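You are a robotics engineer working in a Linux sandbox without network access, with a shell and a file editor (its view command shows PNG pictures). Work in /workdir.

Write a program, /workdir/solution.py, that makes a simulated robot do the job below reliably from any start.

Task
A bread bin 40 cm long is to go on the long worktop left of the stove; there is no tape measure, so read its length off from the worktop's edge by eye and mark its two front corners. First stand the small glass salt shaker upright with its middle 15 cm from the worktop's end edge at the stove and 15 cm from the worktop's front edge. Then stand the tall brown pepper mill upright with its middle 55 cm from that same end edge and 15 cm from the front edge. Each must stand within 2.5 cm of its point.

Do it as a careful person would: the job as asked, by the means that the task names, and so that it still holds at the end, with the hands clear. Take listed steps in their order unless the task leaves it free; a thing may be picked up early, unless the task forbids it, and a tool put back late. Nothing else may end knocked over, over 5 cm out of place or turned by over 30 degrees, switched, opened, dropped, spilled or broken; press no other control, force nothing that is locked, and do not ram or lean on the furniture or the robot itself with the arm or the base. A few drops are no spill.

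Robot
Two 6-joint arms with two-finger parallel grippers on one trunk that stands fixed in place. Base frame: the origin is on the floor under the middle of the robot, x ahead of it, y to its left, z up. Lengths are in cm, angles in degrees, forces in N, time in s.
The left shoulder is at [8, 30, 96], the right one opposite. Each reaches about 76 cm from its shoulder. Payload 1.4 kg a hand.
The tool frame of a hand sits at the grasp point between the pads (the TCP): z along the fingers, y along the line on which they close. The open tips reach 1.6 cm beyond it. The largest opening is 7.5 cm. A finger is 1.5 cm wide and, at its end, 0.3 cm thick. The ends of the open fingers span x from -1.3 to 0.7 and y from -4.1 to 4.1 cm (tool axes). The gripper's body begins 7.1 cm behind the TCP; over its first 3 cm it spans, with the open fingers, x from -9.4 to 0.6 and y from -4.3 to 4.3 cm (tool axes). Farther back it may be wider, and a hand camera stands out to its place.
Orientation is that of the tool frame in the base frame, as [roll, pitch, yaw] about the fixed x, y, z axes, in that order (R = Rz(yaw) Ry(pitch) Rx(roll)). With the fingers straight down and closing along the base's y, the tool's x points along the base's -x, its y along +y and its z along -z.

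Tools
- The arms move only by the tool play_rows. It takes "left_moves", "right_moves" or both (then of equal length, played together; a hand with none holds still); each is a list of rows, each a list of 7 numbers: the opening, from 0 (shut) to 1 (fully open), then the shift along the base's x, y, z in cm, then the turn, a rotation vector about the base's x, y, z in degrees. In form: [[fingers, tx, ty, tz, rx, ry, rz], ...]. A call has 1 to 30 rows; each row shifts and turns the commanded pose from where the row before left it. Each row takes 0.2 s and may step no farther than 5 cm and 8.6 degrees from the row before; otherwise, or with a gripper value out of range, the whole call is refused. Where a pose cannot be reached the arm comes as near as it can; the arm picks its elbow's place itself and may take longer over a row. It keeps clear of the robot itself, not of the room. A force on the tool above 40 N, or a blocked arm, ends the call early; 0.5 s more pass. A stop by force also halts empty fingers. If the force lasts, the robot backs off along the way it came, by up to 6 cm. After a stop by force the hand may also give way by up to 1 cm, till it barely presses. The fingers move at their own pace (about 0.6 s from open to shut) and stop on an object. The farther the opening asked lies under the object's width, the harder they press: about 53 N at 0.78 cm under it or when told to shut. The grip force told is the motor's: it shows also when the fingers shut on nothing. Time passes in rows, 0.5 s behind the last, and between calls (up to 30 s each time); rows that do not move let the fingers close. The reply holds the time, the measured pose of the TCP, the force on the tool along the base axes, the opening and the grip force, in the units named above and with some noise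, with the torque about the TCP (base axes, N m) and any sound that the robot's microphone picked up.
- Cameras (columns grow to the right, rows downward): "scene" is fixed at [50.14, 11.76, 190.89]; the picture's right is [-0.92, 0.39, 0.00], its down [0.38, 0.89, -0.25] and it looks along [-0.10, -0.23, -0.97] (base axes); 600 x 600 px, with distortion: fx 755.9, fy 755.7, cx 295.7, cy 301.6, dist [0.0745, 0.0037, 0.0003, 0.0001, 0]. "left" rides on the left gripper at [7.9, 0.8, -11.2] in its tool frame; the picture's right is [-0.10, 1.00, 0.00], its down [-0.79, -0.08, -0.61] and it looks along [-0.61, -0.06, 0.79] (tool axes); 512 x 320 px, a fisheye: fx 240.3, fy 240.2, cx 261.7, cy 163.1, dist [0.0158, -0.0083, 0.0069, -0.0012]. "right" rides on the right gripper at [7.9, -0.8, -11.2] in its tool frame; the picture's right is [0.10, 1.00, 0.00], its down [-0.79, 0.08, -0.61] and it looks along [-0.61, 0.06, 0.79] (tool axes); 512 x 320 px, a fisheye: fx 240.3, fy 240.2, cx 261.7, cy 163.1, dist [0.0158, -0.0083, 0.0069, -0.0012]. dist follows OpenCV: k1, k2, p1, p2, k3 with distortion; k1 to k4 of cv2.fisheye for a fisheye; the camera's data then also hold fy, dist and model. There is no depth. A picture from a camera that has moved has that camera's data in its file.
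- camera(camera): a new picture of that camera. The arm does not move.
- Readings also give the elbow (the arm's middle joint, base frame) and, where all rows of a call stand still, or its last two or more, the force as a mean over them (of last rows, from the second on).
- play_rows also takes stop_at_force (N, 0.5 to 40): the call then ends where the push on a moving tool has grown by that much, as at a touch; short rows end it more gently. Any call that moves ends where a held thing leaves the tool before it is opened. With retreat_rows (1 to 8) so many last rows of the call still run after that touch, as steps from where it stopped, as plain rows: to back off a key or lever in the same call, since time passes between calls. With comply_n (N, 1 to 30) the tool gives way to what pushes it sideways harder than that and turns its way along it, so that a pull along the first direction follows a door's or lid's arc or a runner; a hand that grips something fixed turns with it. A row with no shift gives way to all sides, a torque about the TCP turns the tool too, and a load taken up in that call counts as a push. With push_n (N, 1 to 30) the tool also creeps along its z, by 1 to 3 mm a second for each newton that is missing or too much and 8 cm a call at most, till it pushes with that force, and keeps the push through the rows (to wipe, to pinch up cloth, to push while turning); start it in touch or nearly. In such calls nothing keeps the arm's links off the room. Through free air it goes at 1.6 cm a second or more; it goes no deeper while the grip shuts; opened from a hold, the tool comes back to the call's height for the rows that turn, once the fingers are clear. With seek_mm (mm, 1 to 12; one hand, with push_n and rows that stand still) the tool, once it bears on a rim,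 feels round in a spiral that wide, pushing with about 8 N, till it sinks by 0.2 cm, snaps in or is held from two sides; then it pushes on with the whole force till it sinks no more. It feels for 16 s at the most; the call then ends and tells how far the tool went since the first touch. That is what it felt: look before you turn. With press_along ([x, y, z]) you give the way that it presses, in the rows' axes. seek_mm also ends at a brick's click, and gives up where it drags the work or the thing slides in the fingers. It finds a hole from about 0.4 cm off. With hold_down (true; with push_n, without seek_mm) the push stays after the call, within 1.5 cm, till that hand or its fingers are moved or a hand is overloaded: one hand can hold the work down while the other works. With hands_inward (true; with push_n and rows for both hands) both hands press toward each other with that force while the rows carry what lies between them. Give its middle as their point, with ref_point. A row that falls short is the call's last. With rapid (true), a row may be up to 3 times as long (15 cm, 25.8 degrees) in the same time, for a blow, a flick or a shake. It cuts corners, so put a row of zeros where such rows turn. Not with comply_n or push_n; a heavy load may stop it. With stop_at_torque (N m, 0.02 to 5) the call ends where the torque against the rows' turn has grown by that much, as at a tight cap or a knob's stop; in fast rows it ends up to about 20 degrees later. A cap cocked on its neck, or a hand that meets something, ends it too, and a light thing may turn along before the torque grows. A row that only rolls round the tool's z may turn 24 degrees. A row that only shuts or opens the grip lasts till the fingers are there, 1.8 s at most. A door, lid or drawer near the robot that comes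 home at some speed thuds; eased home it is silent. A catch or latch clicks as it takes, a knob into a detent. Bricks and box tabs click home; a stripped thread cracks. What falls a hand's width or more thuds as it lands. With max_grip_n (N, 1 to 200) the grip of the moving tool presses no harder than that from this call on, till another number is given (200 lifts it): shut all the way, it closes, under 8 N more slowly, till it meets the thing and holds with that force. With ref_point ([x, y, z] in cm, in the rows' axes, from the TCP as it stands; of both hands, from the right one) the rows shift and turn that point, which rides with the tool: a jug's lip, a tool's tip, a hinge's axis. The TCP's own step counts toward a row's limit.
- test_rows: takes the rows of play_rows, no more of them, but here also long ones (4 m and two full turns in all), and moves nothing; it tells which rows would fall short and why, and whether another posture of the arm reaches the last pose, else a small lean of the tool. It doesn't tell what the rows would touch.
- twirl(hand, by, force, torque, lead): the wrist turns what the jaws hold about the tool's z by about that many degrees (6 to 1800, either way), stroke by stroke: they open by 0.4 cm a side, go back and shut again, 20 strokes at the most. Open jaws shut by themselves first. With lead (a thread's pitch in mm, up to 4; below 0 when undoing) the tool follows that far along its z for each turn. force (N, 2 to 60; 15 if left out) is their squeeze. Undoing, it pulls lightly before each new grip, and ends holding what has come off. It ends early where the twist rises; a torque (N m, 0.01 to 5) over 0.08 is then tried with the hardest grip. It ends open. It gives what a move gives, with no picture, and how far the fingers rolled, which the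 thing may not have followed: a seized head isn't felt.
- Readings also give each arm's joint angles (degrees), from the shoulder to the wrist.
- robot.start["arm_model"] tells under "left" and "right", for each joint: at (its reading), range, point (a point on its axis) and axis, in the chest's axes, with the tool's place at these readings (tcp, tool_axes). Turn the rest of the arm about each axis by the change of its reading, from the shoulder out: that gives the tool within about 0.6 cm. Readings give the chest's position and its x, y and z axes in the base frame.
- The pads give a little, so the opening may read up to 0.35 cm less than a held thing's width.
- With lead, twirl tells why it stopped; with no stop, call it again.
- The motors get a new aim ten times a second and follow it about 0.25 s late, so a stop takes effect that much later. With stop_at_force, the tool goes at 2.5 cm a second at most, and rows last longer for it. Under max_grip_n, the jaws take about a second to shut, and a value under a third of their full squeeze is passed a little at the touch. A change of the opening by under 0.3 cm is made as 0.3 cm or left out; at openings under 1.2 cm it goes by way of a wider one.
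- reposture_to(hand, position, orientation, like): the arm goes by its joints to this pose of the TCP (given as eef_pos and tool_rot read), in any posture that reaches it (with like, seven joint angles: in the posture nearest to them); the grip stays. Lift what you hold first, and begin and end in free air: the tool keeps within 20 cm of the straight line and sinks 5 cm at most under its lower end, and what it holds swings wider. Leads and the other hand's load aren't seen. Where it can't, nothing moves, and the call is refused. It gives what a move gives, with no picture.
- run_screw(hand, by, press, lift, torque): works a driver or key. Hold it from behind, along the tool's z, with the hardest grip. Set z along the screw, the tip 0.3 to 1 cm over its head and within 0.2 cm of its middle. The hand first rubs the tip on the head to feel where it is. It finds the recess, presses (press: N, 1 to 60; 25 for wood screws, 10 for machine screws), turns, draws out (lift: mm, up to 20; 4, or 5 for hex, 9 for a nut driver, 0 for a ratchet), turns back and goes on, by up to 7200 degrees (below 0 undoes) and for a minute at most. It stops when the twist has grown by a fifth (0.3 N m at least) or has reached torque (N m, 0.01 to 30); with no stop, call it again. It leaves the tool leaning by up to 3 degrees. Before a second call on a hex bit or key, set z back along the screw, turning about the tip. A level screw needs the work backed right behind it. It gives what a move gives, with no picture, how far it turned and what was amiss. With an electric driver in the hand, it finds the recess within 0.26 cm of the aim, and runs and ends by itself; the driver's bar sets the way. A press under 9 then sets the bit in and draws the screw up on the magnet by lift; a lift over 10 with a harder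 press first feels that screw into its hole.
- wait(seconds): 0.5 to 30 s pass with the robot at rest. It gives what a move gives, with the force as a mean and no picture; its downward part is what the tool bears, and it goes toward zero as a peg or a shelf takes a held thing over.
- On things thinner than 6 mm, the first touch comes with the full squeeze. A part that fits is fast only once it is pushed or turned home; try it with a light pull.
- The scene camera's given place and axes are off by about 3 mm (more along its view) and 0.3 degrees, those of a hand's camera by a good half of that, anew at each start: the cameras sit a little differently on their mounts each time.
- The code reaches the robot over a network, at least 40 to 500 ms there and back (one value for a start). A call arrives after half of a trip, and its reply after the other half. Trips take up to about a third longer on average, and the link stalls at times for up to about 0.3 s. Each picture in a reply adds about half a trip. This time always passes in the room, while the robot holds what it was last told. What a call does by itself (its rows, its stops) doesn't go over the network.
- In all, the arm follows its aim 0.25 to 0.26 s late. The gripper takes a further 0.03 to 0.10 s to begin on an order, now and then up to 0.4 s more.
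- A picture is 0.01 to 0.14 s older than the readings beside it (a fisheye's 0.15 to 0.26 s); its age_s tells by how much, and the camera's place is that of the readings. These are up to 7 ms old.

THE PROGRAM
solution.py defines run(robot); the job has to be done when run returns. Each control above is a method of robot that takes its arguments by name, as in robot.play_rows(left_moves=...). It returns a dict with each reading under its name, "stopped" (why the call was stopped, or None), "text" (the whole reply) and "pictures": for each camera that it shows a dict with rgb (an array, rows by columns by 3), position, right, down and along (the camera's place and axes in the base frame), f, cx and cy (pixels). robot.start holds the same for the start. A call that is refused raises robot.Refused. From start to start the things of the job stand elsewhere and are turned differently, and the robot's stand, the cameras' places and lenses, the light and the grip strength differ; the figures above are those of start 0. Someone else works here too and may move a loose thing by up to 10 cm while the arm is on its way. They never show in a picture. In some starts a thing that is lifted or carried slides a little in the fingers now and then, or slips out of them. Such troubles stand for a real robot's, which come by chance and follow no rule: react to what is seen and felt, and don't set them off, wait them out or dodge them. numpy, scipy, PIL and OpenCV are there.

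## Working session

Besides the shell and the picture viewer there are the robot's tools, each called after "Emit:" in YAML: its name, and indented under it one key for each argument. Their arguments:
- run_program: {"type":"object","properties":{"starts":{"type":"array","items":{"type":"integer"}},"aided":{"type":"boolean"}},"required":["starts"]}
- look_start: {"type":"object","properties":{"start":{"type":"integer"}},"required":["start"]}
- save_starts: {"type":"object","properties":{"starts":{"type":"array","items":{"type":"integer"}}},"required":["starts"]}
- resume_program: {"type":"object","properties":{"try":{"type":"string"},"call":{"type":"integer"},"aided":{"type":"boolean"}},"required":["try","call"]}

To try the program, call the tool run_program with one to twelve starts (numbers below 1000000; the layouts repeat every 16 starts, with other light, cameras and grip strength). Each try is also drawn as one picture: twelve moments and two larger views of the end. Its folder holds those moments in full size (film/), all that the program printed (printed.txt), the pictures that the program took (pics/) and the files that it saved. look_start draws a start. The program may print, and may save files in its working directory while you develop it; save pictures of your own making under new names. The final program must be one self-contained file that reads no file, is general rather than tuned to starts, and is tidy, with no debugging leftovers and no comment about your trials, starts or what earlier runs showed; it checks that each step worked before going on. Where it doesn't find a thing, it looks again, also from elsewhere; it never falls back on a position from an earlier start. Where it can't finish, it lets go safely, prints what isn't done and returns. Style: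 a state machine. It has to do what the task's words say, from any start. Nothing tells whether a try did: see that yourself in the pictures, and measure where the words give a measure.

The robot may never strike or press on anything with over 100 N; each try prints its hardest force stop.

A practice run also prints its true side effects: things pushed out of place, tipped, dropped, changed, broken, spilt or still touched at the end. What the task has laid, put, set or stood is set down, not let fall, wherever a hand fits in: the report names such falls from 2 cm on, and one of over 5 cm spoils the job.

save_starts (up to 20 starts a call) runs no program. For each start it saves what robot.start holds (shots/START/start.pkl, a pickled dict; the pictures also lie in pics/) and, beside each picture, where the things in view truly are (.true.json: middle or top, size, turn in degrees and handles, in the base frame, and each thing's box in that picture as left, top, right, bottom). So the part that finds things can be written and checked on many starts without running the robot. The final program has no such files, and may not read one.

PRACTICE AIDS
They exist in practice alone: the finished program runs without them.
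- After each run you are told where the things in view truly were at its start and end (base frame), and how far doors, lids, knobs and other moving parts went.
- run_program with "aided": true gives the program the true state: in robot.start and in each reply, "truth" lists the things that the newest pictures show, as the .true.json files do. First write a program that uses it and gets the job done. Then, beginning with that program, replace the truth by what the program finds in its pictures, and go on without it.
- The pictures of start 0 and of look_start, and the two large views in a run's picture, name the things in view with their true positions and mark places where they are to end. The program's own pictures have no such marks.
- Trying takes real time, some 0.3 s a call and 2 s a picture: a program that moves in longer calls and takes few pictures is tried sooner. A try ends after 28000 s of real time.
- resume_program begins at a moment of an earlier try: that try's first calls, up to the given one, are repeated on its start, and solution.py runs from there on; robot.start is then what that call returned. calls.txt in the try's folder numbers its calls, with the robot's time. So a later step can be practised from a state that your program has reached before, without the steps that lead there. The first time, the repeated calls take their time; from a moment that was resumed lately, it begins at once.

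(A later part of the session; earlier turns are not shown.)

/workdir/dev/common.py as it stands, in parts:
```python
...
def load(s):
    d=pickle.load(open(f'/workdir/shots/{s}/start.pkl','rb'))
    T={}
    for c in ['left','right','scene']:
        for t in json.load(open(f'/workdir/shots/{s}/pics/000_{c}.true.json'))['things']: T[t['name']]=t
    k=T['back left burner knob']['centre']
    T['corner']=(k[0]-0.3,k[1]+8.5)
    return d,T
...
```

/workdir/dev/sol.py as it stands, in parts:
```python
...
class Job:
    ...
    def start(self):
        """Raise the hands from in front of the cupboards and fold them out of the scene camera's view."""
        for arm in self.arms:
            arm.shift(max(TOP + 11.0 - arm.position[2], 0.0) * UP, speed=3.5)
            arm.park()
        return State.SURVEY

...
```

View /workdir/dev/m0.png

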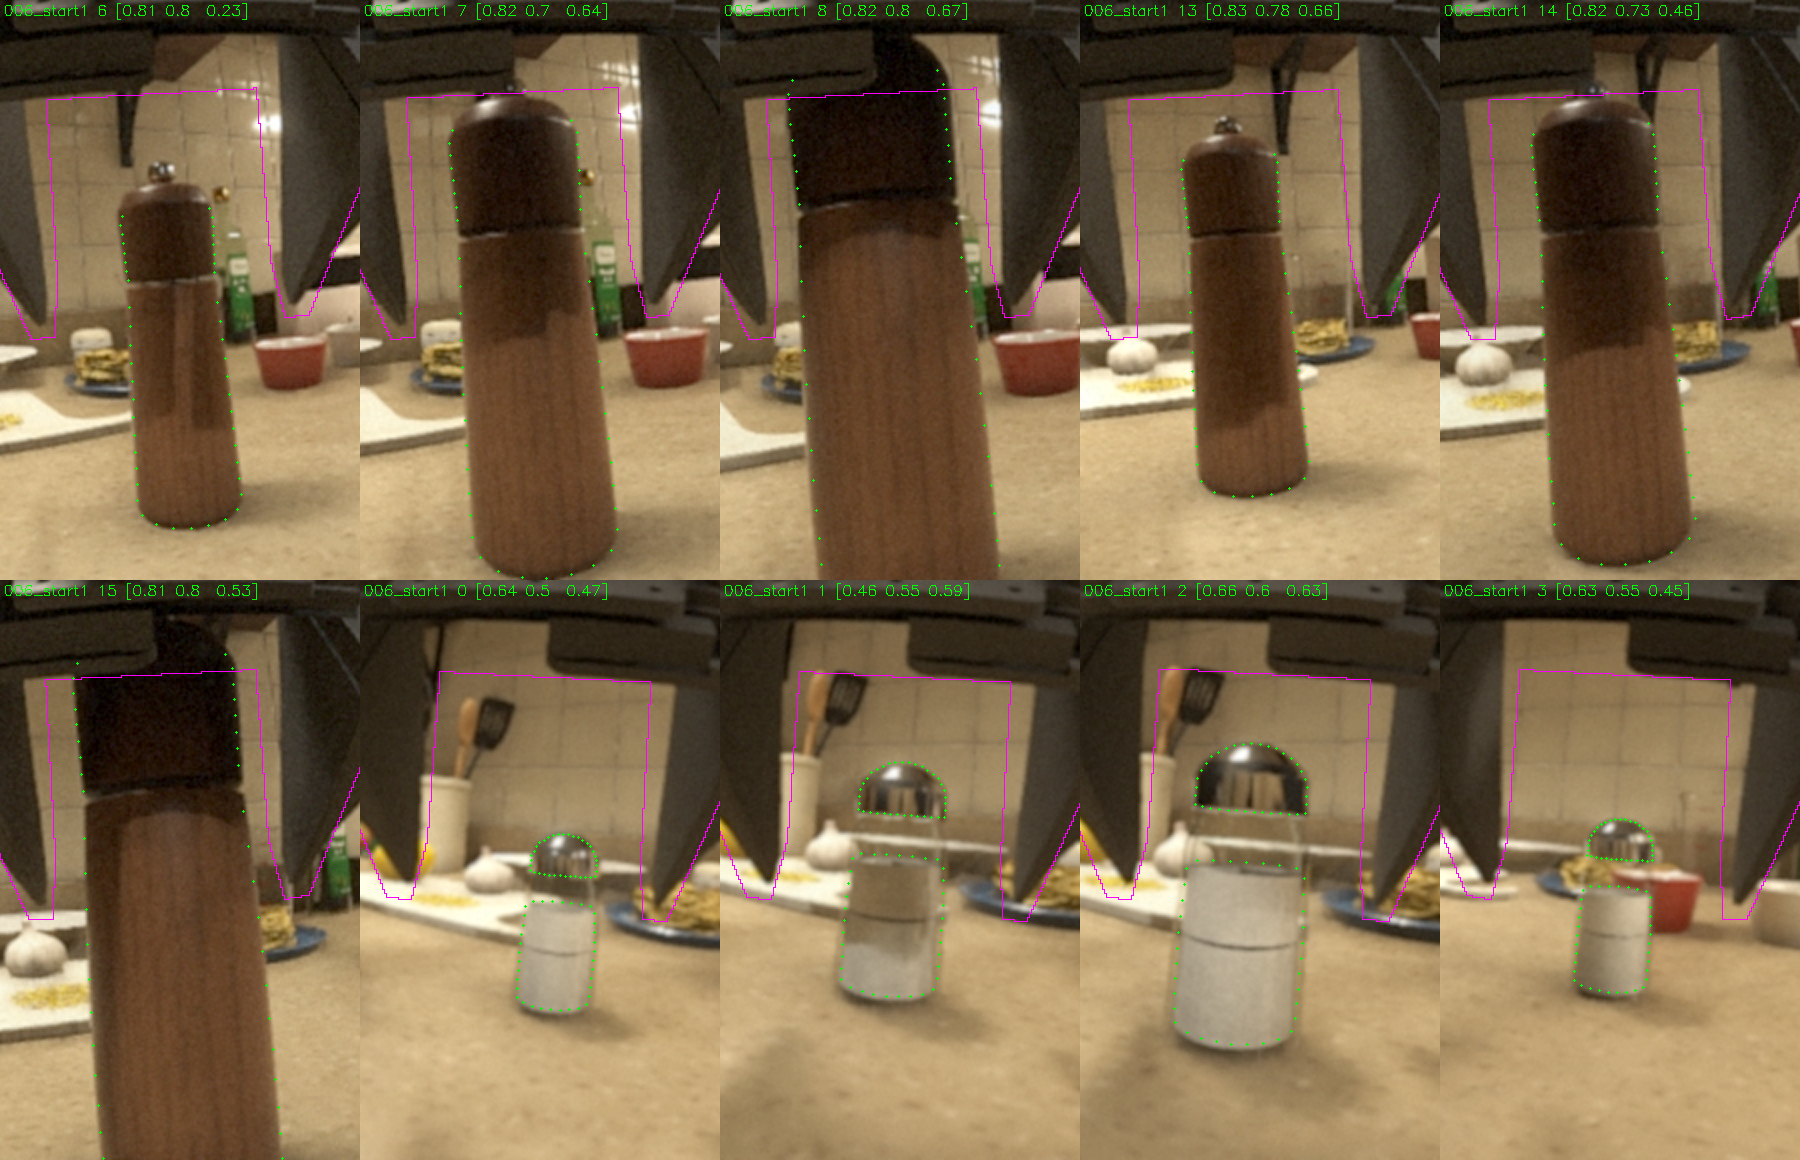

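```bash
cd /workdir && head -c 5200 runs/006_start1/printed.txt; echo ......; head -c 2600 runs/006_start14/printed.txt; python3 - <<'EOF'
import pickle
L=pickle.load(open('runs/006_start1/log.pkl','rb'))['log']
for i,(n,kw,r) in enumerate(L):
    if r.get('stopped'): print(i,r['text'][:1500]); print(r.keys()); break
EOF
```

```text
   TRUTH 0 0 salt shaker [56.9, -1.8, 95.8] 0
   TRUTH 0 0 pepper mill [50.1, 9.8, 100.4] 0
ends -37.15000000000242 -37.15000000000242
salt shaker [57.46 -0.95 91.4 ] off by [ 6.88 21.46 -0.  ]
plan right 38.0 29.437271927217346 9.653008358270334 5.255261638883104 17
fit 10.0 0.58 [-0.38  1.19  0.56] [-0.38  1.19  0.56]
fit 4.5 0.51 [ 0.38  0.23 -0.22] [0.   1.43 0.34]
fit 0.0 0.66 [-0.21 -0.23  0.18] [-0.2   1.19  0.52]
grasp 3.55 [ 0.14 -0.11 -0.43] [-0.21 -0.22  0.29]
   TRUTH 21 37.7 salt shaker [56.6, -2.2, 97.5] 2
   TRUTH 22 39.2 salt shaker [56.7, -2.2, 98.4] 2
   TRUTH 23 41.4 salt shaker [53.6, -10.8, 95.8] 0
carry 3.68 [-0.03 -0.04  1.05] -0.31
   TRUTH 24 44.1 salt shaker [51.0, -16.3, 95.8] 0
   STOP 24 44.1 stopped in row 6 (right hand): the held thing left the tool; the commanded pose is now the measured one
CARRY was interrupted: stopped in row 6 (right hand): the held thing left the tool; the commanded pose is now the measured one
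   TRUTH 26 49.2 salt shaker [50.4, -16.1, 95.8] 0
salt shaker [ 50.71 -15.13  91.4 ] off by [ 0.13  7.28 -0.  ]
plan right 38.0 18.3880472868389 9.653008358270334 3.556392512156568 6
fit 10.0 0.6 [-0.43 -0.11  0.14] [-0.64  1.09  0.66]
fit 4.5 0.55 [ 0.43  0.13 -0.06] [-0.21  1.21  0.6 ]
fit 0.0 0.59 [ 0.02 -0.05 -0.07] [-0.19  1.17  0.53]
grasp 3.52 [ 0.24  0.17 -0.14] [0.17 0.   0.13]
   TRUTH 41 76.0 salt shaker [50.1, -16.4, 97.0] 2
   TRUTH 42 77.6 salt shaker [50.3, -16.4, 98.4] 2
   TRUTH 43 79.5 salt shaker [50.4, -23.3, 99.2] 2
carry 3.52 [0.09 0.07 1.07] 0.58
   TRUTH 44 80.9 salt shaker [50.1, -23.4, 98.5] 2
down 0.68 -1.19 [0.06 0.06 2.83]
   TRUTH 45 82.3 salt shaker [50.2, -23.4, 98.0] 2
down 0.49 -0.98 [0.09 0.14 2.34]
   TRUTH 46 83.6 salt shaker [50.1, -23.4, 97.5] 2
down 0.53 -0.81 [0.04 0.13 1.81]
   TRUTH 47 85.0 salt shaker [50.1, -23.4, 97.1] 1
down 0.48 -0.59 [0.05 0.07 1.33]
   TRUTH 48 86.4 salt shaker [50.2, -23.4, 96.6] 1
down 0.4 -0.29 [0.08 0.09 0.93]
   TRUTH 49 87.7 salt shaker [50.1, -23.4, 96.0] 1
down 0.69 -0.28 [0.01 0.11 0.24]
   TRUTH 50 89.1 salt shaker [50.4, -23.4, 95.8] 0
down 0.16 0.26 [0.28 0.17 0.08]
   TRUTH 51 90.5 salt shaker [50.9, -23.3, 95.9] 2
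down 0.0 0.96 [0.68 0.2  0.08]
salt shaker [ 51.   -22.26  91.4 ] off by [ 0.41  0.16 -0.  ]
pepper mill [50.78 10.47 91.4 ] off by [-0.01 -7.11  0.  ]
plan left 33.0 -23.555886340781978 -15.489075629412666 3.643008706171 6
fit 10.0 0.82 [-0.52  1.    0.47] [-0.52  1.    0.47]
fit 4.5 0.8 [ 0.47 -0.06 -0.12] [-0.05  0.94  0.35]
fit 0.0 0.66 [ 0.22 -0.22  1.39] [0.17 0.72 1.74]
fit 0.0 0.71 [ 0.21 -0.21  2.66] [0.37 0.5  4.4 ]
   TRUTH 71 124.1 pepper mill [50.7, 9.5, 100.5] 4
fit 0.0 0.58 [ 0.29 -0.09  2.69] [0.66 0.41 7.09]
   TRUTH 73 127.7 pepper mill [50.9, 9.9, 100.6] 5
grasp 5.09 [-0.25  0.15 -0.8 ] [ 0.33 -0.06  2.36]
   TRUTH 74 129.4 pepper mill [50.4, 10.1, 100.7] 8
   TRUTH 75 131.7 pepper mill [48.7, 10.6, 100.5] 3
   TRUTH 76 133.6 pepper mill [48.7, 17.0, 100.5] 2
carry 4.54 [0.17 0.42 0.58] 0.56
down 0.04 -0.72 [ 0.04 -0.35  5.68]
   TRUTH 78 136.3 pepper mill [49.0, 17.0, 100.5] 2
down 0.02 -0.04 [ 0.18 -0.36  5.66]
   TRUTH 79 137.7 pepper mill [49.3, 16.9, 100.5] 3
down -0.03 0.69 [ 0.5  -0.48  5.69]
   TRUTH 81 141.8 pepper mill [48.9, 16.6, 100.5] 2
salt shaker [ 50.98 -22.27  91.4 ] off by [0.4  0.14 0.  ]
pepper mill [49.45 17.55 91.4 ] off by [-1.34 -0.03  0.  ]
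plan left 33.0 -15.984319155900936 -15.489075629412666 3.0605367959494885 2
fit 10.0 0.6 [-0.1   0.18 -2.68] [0.56 0.59 4.41]
fit 10.0 0.65 [-0.71  0.23 -2.3 ] [-0.15  0.82  2.11]
fit 10.0 0.85 [-0.16 -0.   -1.68] [-0.3   0.82  0.43]
fit 4.5 0.82 [ 0.28 -0.1  -0.16] [-0.02  0.72  0.27]
fit 0.0 0.7 [ 0.13 -0.05  1.41] [0.11 0.68 1.68]
fit 0.0 0.7 [-0.01  0.    2.37] [0.1  0.68 4.06]
   TRUTH 103 175.8 pepper mill [49.3, 16.7, 100.5] 3
fit 0.0 0.6 [ 0.43 -0.15  2.4 ] [0.53 0.53 6.46]
   TRUTH 106 180.8 pepper mill [49.5, 16.9, 100.6] 5
grasp 4.99 [-0.19  0.05 -0.68] [ 0.4  -0.03  2.23]
   TRUTH 107 182.6 pepper mill [48.9, 17.1, 100.7] 9
   TRUTH 108 184.4 pepper mill [48.7, 17.2, 102.5] 10
   TRUTH 109 185.8 pepper mill [48.8, 17.2, 103.2] 10
   TRUTH 110 186.9 pepper mill [49.8, 17.2, 104.3] 8
carry 4.99 [ 1.03 -0.27  1.41] 1.04
   TRUTH 111 188.3 pepper mill [50.0, 17.1, 103.9] 9
down 0.38 -1.77 [-0.59  0.2   5.69]
   TRUTH 112 189.6 pepper mill [50.1, 17.1, 103.3] 9
down 0.62 -1.69 [-0.58  0.11  5.07]
   TRUTH 113 191.0 pepper mill [49.9, 17.2, 102.5] 9
down 0.79 -1.78 [-0.7   0.2   4.28]
   TRUTH 114 192.3 pepper mill [50.0, 17.1, 101.8] 9
down 0.68 -1.76 [-0.62  0.16  3.6 ]
   TRUTH 115 193.7 pepper mill [50.0, 17.2, 101.2] 9
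down 0.67 -1.73 [-0.66  0.2   2.93]
   TRUTH 116 195.1 pepper mill [50.1, 17.1, 100.7] 8
down 0.49 -1.52 [-0.57  0.21  2.44]
down 0.08 -0.9 [-0.27  0.11  2.36]
   TRUTH 118 197.8 pepper mill [50.5, 17.0, 100.6] 6
down 0.09 -0.29 [0.03 0.02 2.27]
   TRUTH 119 199.1 pepper mill [50.8, 16.9, 100.6] 5
down 0.08 0.33 [ 0.32 -0.07  2.19]
   TRUTH 120 200.5 pepper mill [51.1, 16.9, 100.5] 4
down 0.05 0.98 [ 0.66 -0.16  2.14]
   TRUTH 122 204.5 pepper mill [51.0, 16.3, 100.5] 4
   TRUTH 123 207.0 pepper mill [50.5, 16.6, 100.4] 0
salt shaker [ 50.98 -22.25  91.4 ] off by ......
   TRUTH 0 0 salt shaker [44.2, -2.1, 95.8] 0
   TRUTH 0 0 pepper mill [51.3, 0.8, 100.4] 0
ends -37.85000000000238 -37.950000000002376
salt shaker [43.57 -1.83 91.4 ] off by [-6.15 21.19  0.  ]
plan right 38.0 29.34776708409094 9.053363851425273 6.584873498905016 16
fit 10.0 0.72 [-2.    1.5   1.93] [-2.    1.5   1.93]
fit 10.0 0.69 [ 0.25 -0.12 -0.09] [-1.75  1.38  1.84]
fit 4.5 0.6 [ 0.42  0.16 -0.21] [-1.32  1.54  1.63]
fit 0.0 0.72 [-0.4  -0.2   0.14] [-1.73  1.35  1.77]
fit 0.0 0.73 [ 0. -0.  0.] [-1.73  1.35  1.77]
fit 0.0 0.73 [ 0. -0.  0.] [-1.73  1.35  1.77]
grasp 3.54 [ 1.88  1.9  -0.98] [-0.23  0.05  0.5 ]
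   TRUTH 26 34.1 salt shaker [43.9, -2.3, 97.1] 2
   TRUTH 27 35.9 salt shaker [44.7, -1.9, 95.9] 2
   TRUTH 28 37.8 salt shaker [47.7, -10.6, 95.9] 2
carry 3.22 [1.78 1.93 0.14] 0.09
   TRUTH 29 39.6 salt shaker [50.0, -19.5, 95.9] 2
carry 3.22 [2.11 1.65 0.09] 0.05
   TRUTH 30 40.9 salt shaker [50.9, -24.2, 95.9] 3
carry 3.22 [2.43 1.98 0.03] 0.06
   TRUTH 31 41.9 salt shaker [51.2, -24.2, 95.9] 3
down -0.02 -0.29 [-0.53 -0.01  3.38]
   TRUTH 32 43.0 salt shaker [51.6, -24.1, 95.9] 3
down 0.11 0.3 [-0.17  0.08  3.27]
   TRUTH 33 44.1 salt shaker [52.1, -24.0, 95.9] 3
down 0.1 0.9 [0.31 0.1  3.17]
   TRUTH 35 47.6 salt shaker [52.3, -24.2, 95.8] 0
salt shaker [ 51.37 -23.93  91.4 ] off by [ 1.65 -0.9  -0.  ]
plan right 38.0 7.612800903968857 9.053363851425273 3.18879956989424 3
fit 10.0 0.65 [ 0.33 -1.12  0.05] [-1.39  0.22  1.82]
fit 4.5 0.62 [-0.32  0.09 -0.03] [-1.71  0.31  1.8 ]
fit 0.0 0.68 [ 0.16 -0.02 -0.02] [-1.55  0.29  1.78]
grasp 3.54 [ 2.05  1.97 -0.82] [0.38 0.07 0.11]
   TRUTH 50 70.1 salt shaker [52.3, -24.1, 97.3] 2
   TRUTH 51 71.4 salt shaker [52.3, -24.1, 98.3] 2
   TRUTH 52 72.4 salt shaker [50.9, -23.3, 99.2] 1
carry 3.54 [1.8  2.08 0.14] 0.57
   TRUTH 53 73.5 salt shaker [50.8, -23.3, 98.6] 2
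down 0.58 -0.84 [0.43 0.01 2.9 ]
   TRUTH 54 74.5 salt shaker [50.9, -23.2, 98.3] 1
down 0.33 -0.47 [0.56 0.08 2.57]
   TRUTH 55 75.6 salt shaker [50.8, -23.2, 97.7] 1
down 0.62 -0.39 [0.48 0.07 1.95]
   TRUTH 56 76.6 salt shaker [50.9, -23.2, 97.3] 1
down 0.41 -0.1 [0.59 0.09 1.54]
   TRUTH 57 77.7 salt shaker [50.8, -23.2, 96.5] 1
down 0.73 -0.13 [0.52 0.05 0.81]
   TRUTH 58 78.7 salt shaker [50.8, -23.2, 95.8] 1
down 0.69 -0.12 [0.55 0.1  0.12]
   TRUTH 59 79.8 salt shaker [51.2, -23.1, 95.8] 1
down 0.03 0.55 [0.92 0.12 0.09]
salt shaker [ 66.34 -11.15  91.4 ] off by [16.62 11.87  0.  ]
plan right 28.0 17.335769197348803 -5.946636148574727 48.310831618712584 15
fit 10.0 0.39 [ 2.08 -2.41  2.46] [ 0.52 -2.11  4.23]
fit 10.0 0.323 t: 44.1
left_eef_pos: [23.08, 38.07, 117.14]
left_tool_rot: [179.6, 41.3, -155.2]
left_contact_force: [-0.1, 0.4, -0.2]
left_ft_torque: [0.0, 0.0, 0.02]
left_width: 7.49
left_grip_force: 0.0
left_joint angles: [-25.0, -28.1, 0.0, 83.7, 83.2, 90.2, -0.2]
left_elbow: [-3.5, 25.61, 119.3]
right_eef_pos: [52.65, -18.25, 100.28]
right_tool_rot: [177.0, 48.8, -167.8]
right_contact_force: [-1.1, -1.1, -0.3]
right_ft_torque: [-0.04, 0.02, 0.02]
right_width: 0.0
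right_grip_force: 43.8
right_joint angles: [13.4, 12.7, 0.0, 96.4, 22.0, 87.9, 0.8]
right_elbow: [13.6, -28.2, 121.79]
right joints allow a turn about the tool's z of: [120.0, -120.0]
chest position: [-0.01, 0.0, 96.01]
chest axes: [[1.0, 0.0, 0.0], [0.0, 1.0, 0.0], [0.0, 0.0, 1.0]]
stopped in row 6 (right hand): the held thing left the tool; the commanded pose is now the measured one
dict_keys(['stopped', 'text', 't', 'left_eef_pos', 'left_tool_rot', 'left_contact_force', 'left_ft_torque', 'left_width', 'left_grip_force', 'left_joint angles', 'left_elbow', 'right_eef_pos', 'right_tool_rot', 'right_contact_force', 'right_ft_torque', 'right_width', 'right_grip_force', 'right_joint angles', 'right_elbow', "right joints allow a turn about the tool's z of", 'chest position', 'chest axes', 'stopped in row 6 (right hand)', 'truth', 'pictures'])
```

```bash
cd /workdir && python3 - <<'EOF'
import pickle,numpy as np
np.set_printoptions(precision=2,suppress=True,linewidth=200)
for run in ('006_start14','006_start6','006_start1'):
    L=pickle.load(open(f'runs/{run}/log.pkl','rb'))['log']
    for i,(n,kw,r) in enumerate(L):
        ex=[l for l in r['text'].splitlines() if not l.startswith(('t:','left_','right_','chest','right joints allow','left joints allow'))]
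        if ex and n!='camera': print(run,i,n,str(ex)[:330])
L=pickle.load(open('runs/006_start14/log.pkl','rb'))['log']
aim=np.array([30.3,-30.0,88.45])
for i,(n,kw,r) in enumerate(L[:26]):
    if 'right_moves' in kw:
        aim=aim+np.array(kw['right_moves'])[:,1:4].sum(0); print(i,aim,aim-r['right_eef_pos'],r['right_contact_force'],r['right_joint angles'])
print(L[3][2]['text'][:600] if L[3][0]=='camera' else [l[2]['text'] for l in L if l[0]=='camera'][0])
EOF
```

```text
006_start14 7 play_rows ['right hand out of reach, approached as far as the arm can: row 7 (row 7: joint 4 at its end (1 is at the shoulder); short by 1.1 cm and 2.0 degrees)']
006_start14 112 play_rows ['stops so far: 1', 'stopped in row 3 (right hand): the arm was blocked (hand on something outside); the commanded pose is now the measured one']
006_start14 113 play_rows ['stops so far: 1']
006_start14 114 play_rows ['stops so far: 1']
006_start14 115 play_rows ['stops so far: 1']
006_start14 116 play_rows ['stops so far: 1']
006_start6 41 play_rows ["left hand out of reach, approached as far as the arm can: row 8 (row 8: the arm would meet the robot's body; short by 2.3 cm and 0.0 degrees)"]
006_start6 42 play_rows ["left hand out of reach, approached as far as the arm can: row 1 (row 1: the arm would meet the robot's body; short by 0.6 cm and 0.0 degrees)"]
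006_start6 43 play_rows ["left hand out of reach, approached as far as the arm can: row 1 (row 1: the arm would meet the robot's body; short by 0.6 cm and 0.0 degrees)"]
006_start6 44 play_rows ["left hand out of reach, approached as far as the arm can: row 1 (row 1: the arm would meet the robot's body; short by 0.6 cm and 0.0 degrees)"]
006_start6 45 play_rows ["left hand out of reach, approached as far as the arm can: row 1 (row 1: the arm would meet the robot's body; short by 0.6 cm and 0.0 degrees)"]
006_start6 47 play_rows ["left hand out of reach, approached as far as the arm can: row 1 (row 1: the arm would meet the robot's body; short by 0.6 cm and 0.0 degrees)"]
006_start6 48 play_rows ["left hand out of reach, approached as far as the arm can: row 1 (row 1: the arm would meet the robot's body; short by 0.6 cm and 0.0 degrees)"]
006_start6 49 play_rows ["left hand out of reach, approached as far as the arm can: row 1 (row 1: the arm would meet the robot's body; short by 0.6 cm and 0.0 degrees)"]
006_start6 50 play_rows ["left hand out of reach, approached as far as the arm can: row 1 (row 1: the arm would meet the robot's body; short by 0.6 cm and 0.0 degrees)"]
006_start6 52 play_rows ["left hand out of reach, approached as far as the arm can: row 1 (row 1: the arm would meet the robot's body; short by 0.6 cm and 0.0 degrees)"]
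006_start6 53 play_rows ["left hand out of reach, approached as far as the arm can: row 1 (row 1: the arm would meet the robot's body; short by 0.6 cm and 0.0 degrees)"]
006_start6 54 play_rows ["left hand out of reach, approached as far as the arm can: row 1 (row 1: the arm would meet the robot's body; short by 0.6 cm and 0.0 degrees)"]
006_start6 55 play_rows ["left hand out of reach, approached as far as the arm can: row 1 (row 1: the arm would meet the robot's body; short by 0.6 cm and 0.0 degrees)"]
006_start6 59 play_rows ["left hand out of reach, approached as far as the arm can: row 4 (row 4: the arm would meet the robot's body; short by 1.1 cm and 0.0 degrees)"]
006_start6 60 play_rows ['left hand out of reach, approached as far as the arm can: row 8 (row 8: joint 4 at its end (1 is at the shoulder); short by 0.8 cm and 0.0 degrees)']
006_start6 61 play_rows ['left hand out of reach, approached as far as the arm can: row 5 (row 5: joint 4 at its end (1 is at the shoulder); short by 1.9 cm and 7.0 degrees)']
006_start6 66 play_rows ["left hand out of reach, approached as far as the arm can: row 6 (row 6: the arm would meet the robot's body; short by 1.4 cm and 2.0 degrees)"]
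006_start6 67 play_rows ["left hand out of reach, approached as far as the arm can: row 1 (row 1: the arm would meet the robot's body; short by 0.7 cm and 1.0 degrees)"]
006_start6 68 play_rows ["left hand out of reach, approached as far as the arm can: row 1 (row 1: the arm would meet the robot's body; short by 0.7 cm and 1.0 degrees)"]
006_start6 69 play_rows ["left hand out of reach, approached as far as the arm can: row 1 (row 1: the arm would meet the robot's body; short by 0.7 cm and 1.0 degrees)"]
006_start6 71 play_rows ["left hand out of reach, approached as far as the arm can: row 1 (row 1: the arm would meet the robot's body; short by 0.7 cm and 1.0 degrees)"]
006_start6 72 play_rows ["left hand out of reach, approached as far as the arm can: row 1 (row 1: the arm would meet the robot's body; short by 0.7 cm and 1.0 degrees)"]
006_start6 73 play_rows ["left hand out of reach, approached as far as the arm can: row 1 (row 1: the arm would meet the robot's body; short by 0.7 cm and 1.0 degrees)"]
006_start6 74 play_rows ["left hand out of reach, approached as far as the arm can: row 1 (row 1: the arm would meet the robot's body; short by 0.7 cm and 1.0 degrees)"]
006_start6 76 play_rows ["left hand out of reach, approached as far as the arm can: row 1 (row 1: the arm would meet the robot's body; short by 0.7 cm and 1.0 degrees)"]
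006_start6 77 play_rows ["left hand out of reach, approached as far as the arm can: row 1 (row 1: the arm would meet the robot's body; short by 0.7 cm and 1.0 degrees)"]
006_start6 78 play_rows ["left hand out of reach, approached as far as the arm can: row 1 (row 1: the arm would meet the robot's body; short by 0.7 cm and 1.0 degrees)"]
006_start6 79 play_rows ["left hand out of reach, approached as far as the arm can: row 1 (row 1: the arm would meet the robot's body; short by 0.7 cm and 1.0 degrees)"]
006_start6 83 play_rows ["left hand out of reach, approached as far as the arm can: row 4 (row 4: the arm would meet the robot's body; short by 1.3 cm and 0.0 degrees)"]
006_start6 84 play_rows ["left hand out of reach, approached as far as the arm can: row 1 (row 1: the arm would meet the robot's body; short by 1.7 cm and 2.0 degrees)"]
006_start6 85 play_rows ["left hand out of reach, approached as far as the arm can: row 1 (row 1: the arm would meet the robot's body; short by 3.4 cm and 4.0 degrees)"]
006_start6 90 play_rows ['stops so far: 1, the hardest at 40 N', 'stopped in row 5 (left hand): the force on the tool passed its limit at 40 N (the readings are from after the stop); the commanded pose is now the measured one']
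006_start6 91 play_rows ['stops so far: 1, the hardest at 40 N']
006_start6 92 play_rows ["left hand out of reach, approached as far as the arm can: row 7 (row 7: the arm would meet the robot's body; short by 0.8 cm and 0.0 degrees)", 'stops so far: 1, the hardest at 40 N']
006_start6 93 play_rows ["left hand out of reach, approached as far as the arm can: row 1 (row 1: the arm would meet the robot's body; short by 1.4 cm and 0.0 degrees)", 'stops so far: 1, the hardest at 40 N']
006_start6 94 play_rows ["left hand out of reach, approached as far as the arm can: row 1 (row 1: the arm would meet the robot's body; short by 1.3 cm and 1.0 degrees)", 'stops so far: 1, the hardest at 40 N']
006_start6 96 play_rows ["left hand out of reach, approached as far as the arm can: row 1 (row 1: the arm would meet the robot's body; short by 1.3 cm and 4.0 degrees)", 'stops so far: 1, the hardest at 40 N']
006_start6 98 play_rows ["left hand out of reach, approached as far as the arm can: row 4 (row 4: the arm would meet the robot's body; short by 1.1 cm and 0.0 degrees)", 'stops so far: 2, the hardest at 40 N', 'stopped in row 4 (left hand): the force on the tool passed its limit at 40 N (the readings are from after the stop); the commanded pose is now 
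006_start6 99 play_rows ['stops so far: 2, the hardest at 40 N']
006_start6 100 play_rows ["left hand out of reach, approached as far as the arm can: row 5 (row 5: the arm would meet the robot's body; short by 1.1 cm and 0.0 degrees)", 'stops so far: 2, the hardest at 40 N']
006_start6 101 play_rows ["left hand out of reach, approached as far as the arm can: row 1 (row 1: the arm would meet the robot's body; short by 1.6 cm and 1.0 degrees)", 'stops so far: 2, the hardest at 40 N']
006_start6 102 play_rows ["left hand out of reach, approached as far as the arm can: row 1 (row 1: the arm would meet the robot's body; short by 1.7 cm and 1.0 degrees)", 'stops so far: 2, the hardest at 40 N']
006_start6 104 play_rows ['stops so far: 2, the hardest at 40 N']
006_start6 106 play_rows ["left hand out of reach, approached as far as the arm can: row 2 (row 2: the arm would meet the robot's body; short by 0.9 cm and 0.0 degrees)", 'stops so far: 2, the hardest at 40 N']
006_start6 107 play_rows ['stops so far: 2, the hardest at 40 N']
006_start6 109 play_rows ['stops so far: 2, the hardest at 40 N']
006_start6 111 play_rows ['stops so far: 2, the hardest at 40 N']
006_start6 113 play_rows ['stops so far: 2, the hardest at 40 N']
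006_start6 117 play_rows ['stops so far: 2, the hardest at 40 N']
006_start6 120 play_rows ['stops so far: 2, the hardest at 40 N']
006_start6 122 play_rows ['stops so far: 2, the hardest at 40 N']
006_start6 123 play_rows ['stops so far: 2, the hardest at 40 N']
006_start6 124 play_rows ['stops so far: 2, the hardest at 40 N']
006_start6 125 play_rows ['stops so far: 2, the hardest at 40 N']
006_start6 126 play_rows ['stops so far: 2, the hardest at 40 N']
006_start6 128 play_rows ['stops so far: 2, the hardest at 40 N']
006_start6 130 play_rows ['stops so far: 2, the hardest at 40 N']
006_start6 131 play_rows ["left hand out of reach, approached as far as the arm can: row 8 (row 8: the arm would meet the robot's body; short by 0.9 cm and 1.0 degrees)", 'stops so far: 2, the hardest at 40 N']
006_start6 132 play_rows ['stops so far: 2, the hardest at 40 N']
006_start6 134 play_rows ['stops so far: 2, the hardest at 40 N']
006_start6 136 play_rows ['stops so far: 2, the hardest at 40 N']
006_start6 138 play_rows ['stops so far: 2, the hardest at 40 N']
006_start6 140 play_rows ['stops so far: 2, the hardest at 40 N']
006_start6 142 play_rows ['stops so far: 2, the hardest at 40 N']
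006_start6 145 play_rows ['stops so far: 2, the hardest at 40 N']
006_start6 147 play_rows ['stops so far: 2, the hardest at 40 N']
006_start6 148 play_rows ['stops so far: 2, the hardest at 40 N']
006_start6 149 play_rows ['stops so far: 2, the hardest at 40 N']
006_start6 150 play_rows ['stops so far: 2, the hardest at 40 N']
006_start6 151 play_rows ['left hand out of reach, approached as far as the arm can: row 7 (row 7: joint 4 at its end (1 is at the shoulder); short by 0.6 cm and 3.0 degrees)', 'stops so far: 2, the hardest at 40 N']
006_start6 153 play_rows ['stops so far: 2, the hardest at 40 N']
006_start6 155 play_rows ['stops so far: 2, the hardest at 40 N']
006_start6 156 play_rows ['stops so far: 2, the hardest at 40 N']
006_start6 158 play_rows ['stops so far: 2, the hardest at 40 N']
006_start6 160 play_rows ['stops so far: 2, the hardest at 40 N']
006_start6 162 play_rows ['stops so far: 2, the hardest at 40 N']
006_start6 164 play_rows ['stops so far: 2, the hardest at 40 N']
006_start6 166 play_rows ['stops so far: 2, the hardest at 40 N']
006_start6 168 play_rows ['stops so far: 2, the hardest at 40 N']
006_start6 170 play_rows ['stops so far: 2, the hardest at 40 N']
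006_start6 172 play_rows ['stops so far: 2, the hardest at 40 N']
006_start6 174 play_rows ['stops so far: 2, the hardest at 40 N']
006_start6 175 play_rows ['stops so far: 2, the hardest at 40 N']
006_start6 176 play_rows ['stops so far: 2, the hardest at 40 N']
006_start6 177 play_rows ['stops so far: 2, the hardest at 40 N']
006_start6 178 play_rows ['stops so far: 2, the hardest at 40 N']
006_start6 180 play_rows ['stops so far: 2, the hardest at 40 N']
006_start6 182 play_rows ['stops so far: 2, the hardest at 40 N']
006_start6 183 play_rows ['stops so far: 2, the hardest at 40 N']
006_start6 185 play_rows ['stops so far: 2, the hardest at 40 N']
006_start6 187 play_rows ['stops so far: 2, the hardest at 40 N']
006_start6 188 play_rows ['stops so far: 2, the hardest at 40 N']
006_start6 189 play_rows ['stops so far: 2, the hardest at 40 N']
006_start6 191 play_rows ['right hand out of reach, approached as far as the arm can: row 11 (row 11: the arm would meet the other arm; short by 1.7 cm and 3.0 degrees)', 'stops so far: 2, the hardest at 40 N']
006_start6 193 play_rows ['right hand out of reach, approached as far as the arm can: row 1 (row 1: the arm would meet the other arm; short by 0.7 cm and 0.0 degrees)', 'stops so far: 2, the hardest at 40 N']
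006_start6 194 play_rows ['right hand out of reach, approached as far as the arm can: row 1 (row 1: the arm would meet the other arm; short by 0.8 cm and 0.0 degrees)', 'stops so far: 2, the hardest at 40 N']
006_start6 195 play_rows ['right hand out of reach, approached as far as the arm can: row 1 (row 1: the arm would meet the other arm; short by 0.7 cm and 0.0 degrees)', 'stops so far: 2, the hardest at 40 N']
006_start6 196 play_rows ['right hand out of reach, approached as far as the arm can: row 1 (row 1: the arm would meet the other arm; short by 0.7 cm and 0.0 degrees)', 'stops so far: 2, the hardest at 40 N']
006_start6 197 play_rows ['right hand out of reach, approached as far as the arm can: row 1 (row 1: the arm would meet the other arm; short by 0.7 cm and 0.0 degrees)', 'stops so far: 2, the hardest at 40 N']
006_start6 199 play_rows ['right hand out of reach, approached as far as the arm can: row 5 (row 5: joint 4 at its end (1 is at the shoulder); short by 0.6 cm and 0.0 degrees)', 'stops so far: 2, the hardest at 40 N']
006_start6 200 play_rows ['right hand out of reach, approached as far as the arm can: row 1 (row 1: joint 4 at its end (1 is at the shoulder); short by 1.6 cm and 0.0 degrees)', 'stops so far: 2, the hardest at 40 N']
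006_start6 201 play_rows ['right hand out of reach, approached as far as the arm can: row 2 (row 2: joint 4 at its end (1 is at the shoulder); short by 3.2 cm and 6.0 degrees)', 'stops so far: 2, the hardest at 40 N']
006_start6 203 play_rows ['stops so far: 2, the hardest at 40 N']
006_start6 205 play_rows ['stops so far: 3, the hardest at 40 N', 'stopped in row 7 (left hand): the force on the tool passed its limit at 40 N (the readings are from after the stop); the commanded pose is now the measured one']
006_start6 206 play_rows ['stops so far: 3, the hardest at 40 N']
006_start6 207 play_rows ['stops so far: 3, the hardest at 40 N']
006_start6 208 play_rows ['stops so far: 3, the hardest at 40 N']
006_start6 209 play_rows ['stops so far: 3, the hardest at 40 N']
006_start6 211 play_rows ['stops so far: 3, the hardest at 40 N']
006_start6 213 play_rows ['stops so far: 3, the hardest at 40 N']
006_start6 215 play_rows ['stops so far: 3, the hardest at 40 N']
006_start6 216 play_rows ['stops so far: 3, the hardest at 40 N']
006_start6 217 play_rows ['stops so far: 3, the hardest at 40 N']
006_start6 219 play_rows ['stops so far: 3, the hardest at 40 N']
006_start6 221 play_rows ['stops so far: 3, the hardest at 40 N']
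006_start6 223 play_rows ['stops so far: 3, the hardest at 40 N']
006_start6 224 play_rows ['stops so far: 3, the hardest at 40 N']
006_start6 225 play_rows ['stops so far: 3, the hardest at 40 N']
006_start6 227 play_rows ['stops so far: 3, the hardest at 40 N']
006_start6 229 play_rows ['stops so far: 3, the hardest at 40 N']
006_start6 231 play_rows ['stops so far: 3, the hardest at 40 N']
006_start6 232 play_rows ['stops so far: 3, the hardest at 40 N']
006_start6 233 play_rows ['stops so far: 3, the hardest at 40 N']
006_start1 23 play_rows ['stopped in row 6 (right hand): the held thing left the tool; the commanded pose is now the measured one']
2 [ 30.3  -30.   102.48] [1.5  7.53 0.12] [-3.4, 1.4, -2.6] [-15.7, 3.6, 0.0, 91.1, 86.1, 89.4, -16.2]
3 [ 24.58 -30.56 117.48] [1.45 7.74 0.37] [0.1, 2.5, -5.2] [-25.3, -28.0, 0.0, 83.7, 83.0, 90.5, -0.4]
7 [ 38.08 -14.67 108.48] [ 3.38  9.55 -0.75] [-1.5, -0.4, -0.4] [12.0, 5.8, 0.0, 71.4, 87.9, 94.1, 11.9]
9 [ 24.58 -30.56 117.48] [ 2.97  9.39 -0.48] [0.7, 2.2, -4.5] [-32.5, -26.1, 0.0, 79.2, 86.9, 88.5, -5.6]
11 [ 32.73  -1.23 117.48] [ 2.81 10.01 -0.36] [0.0, -3.2, -5.4] [44.5, -13.4, 0.0, 79.3, 67.0, 104.5, 10.5]
13 [36.22  0.73 98.38] [ 2.85  9.37 -0.96] [0.7, 2.3, 2.9] [42.6, -16.9, 0.0, 127.8, 19.6, 101.5, 6.8]
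14 [37.7   2.63 97.34] [ 2.94  9.41 -0.57] [-2.4, -0.8, 0.9] [42.5, -8.3, 0.0, 121.9, 21.2, 99.2, 4.5]
16 [39.79  1.18 95.8 ] [ 2.9   9.4  -1.01] [-1.1, -0.2, 1.8] [37.6, -6.6, 0.0, 123.2, 17.3, 96.1, 2.0]
18 [44.3   3.98 94.62] [ 3.41  9.61 -0.54] [-5.0, -2.8, -1.2] [37.0, 5.6, 0.0, 114.2, 15.5, 95.9, 2.1]
20 [48.31  6.23 94.63] [ 3.39  9.41 -0.89] [-4.1, -2.4, 0.6] [36.1, 14.5, 0.0, 103.5, 16.0, 94.8, 1.7]
24 [48.31  6.23 94.63] [ 3.24  9.36 -0.9 ] [-4.5, -3.3, 0.0] [36.0, 14.7, 0.0, 103.3, 15.8, 94.6, 1.6]
25 [48.31  6.23 97.43] [3.48 9.62 0.49] [-2.4, -1.8, -4.4] [35.9, 14.7, 0.0, 98.9, 22.4, 94.6, 1.6]
taken
```

```bash
cd /workdir && cat > solution.py <<'EOF'
def run(robot):
    for rows in ([[1,0,0,25,0,0,0],[1,10,0,0,0,-40,0]], [[1,0,0,25,0,0,0],[1,10,0,0,0,-40,0],[1,70,0,0,0,0,0]], [[1,0,0,12,0,0,0],[1,-15,20,0,0,-50,0],[1,25,0,0,0,0,0]]):
        r=robot.test_rows(right_moves=rows)
        print({k:v for k,v in r.items() if k not in('truth','pictures')})
    print(robot.start['arm_model']['left']['range'])
EOF
```

```text
(no output)
```

Emit:
run_program:
  starts: [0]
  aided: true

```text
start 0: the program ran to its end; ended at 1 s after 3 calls; force stops 0; side effects: none; picture: runs/007_start0/film.png
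truly, at the start (base frame, cm): salt shaker middle [54.7, -0.2, 95.8], turned 176.0 degrees; pepper mill middle [63.3, 8.3, 100.4], turned -48.0 degrees; back left burner knob middle [40.3, -51.5, 83.8], turned to 0.0 degrees (shut 0.0, open 165.0); front left burner knob middle [40.3, -61.5, 83.8], turned to 0.0 degrees (shut 0.0, open 165.0); burner grate middle [57.2, -60.0, 92.2], turned -90.0 degrees; right base cupboard door middle [45.9, 37.1, 51.5], turned to 0.0 degrees (shut 0.0, open 108.0); frying pan middle [52.9, -69.2, 97.8], turned -118.0 degrees; garlic dish middle [74.5, -30.0, 93.7], turned -90.0 degrees; top drawer middle [70.2, -12.9, 78.5], slid to 0.0 (shut 0.0, open 57.5)
truly, at the end (base frame, cm): salt shaker middle [54.7, -0.2, 95.8], turned 176.0 degrees; pepper mill middle [63.3, 8.3, 100.4], turned -48.0 degrees; back left burner knob middle [40.3, -51.5, 83.8], turned to 0.0 degrees (shut 0.0, open 165.0); front left burner knob middle [40.3, -61.5, 83.8], turned to 0.0 degrees (shut 0.0, open 165.0); burner grate middle [57.2, -60.0, 92.2], turned -90.0 degrees; right base cupboard door middle [45.9, 37.1, 51.5], turned to 0.0 degrees (shut 0.0, open 108.0); frying pan middle [52.9, -69.2, 97.8], turned -118.0 degrees; garlic dish middle [74.5, -30.0, 93.7], turned -90.0 degrees; top drawer middle [70.2, -12.9, 78.5], slid to 0.0 (shut 0.0, open 57.5)
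truly, parts that move: back left burner knob turns from 0 (shut) to 165 (open) degrees: 0 at the start, 0 to 0 on the way, 0 at the end; front left burner knob turns from 0 (shut) to 165 (open) degrees: 0 at the start, 0 to 0 on the way, 0 at the end; right base cupboard door turns from 0 (shut) to 108 (open) degrees: 0 at the start, 0 to 0 on the way, 0 at the end; top drawer slides from 0 (shut) to 575 (open) mm: 0 at the start, 0 to 0 on the way, 0 at the end
{'stopped': None, 'text': 'right hand would fall short: row 1, 2 (row 1: joint 4 at its end (1 is at the shoulder); short by 10.2 cm and 0.0 degrees; another posture of the arm reaches the last pose)', 'right hand would fall short': 'row 1, 2 (row 1: joint 4 at its end (1 is at the shoulder); short by 10.2 cm and 0.0 degrees; another posture of the arm reaches the last pose)'}
{'stopped': None, 'text': 'right hand would fall short: row 1, 2, 3 (row 1: joint 4 at its end (1 is at the shoulder); short by 10.2 cm and 0.0 degrees; no clear posture reaches the last pose from here)', 'right hand would fall short': 'row 1, 2, 3 (row 1: joint 4 at its end (1 is at the shoulder); short by 10.2 cm and 0.0 degrees; no clear posture reaches the last pose from here)'}
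{'stopped': None, 'text': 'every row is in reach', 'every row is in reach': ''}
[[-148.0, 173.0], [-88.0, 118.0], [0.0, 0.0], [2.0, 175.0], [-88.0, 88.0], [2.0, 178.0], [-118.0, 118.0]]
```

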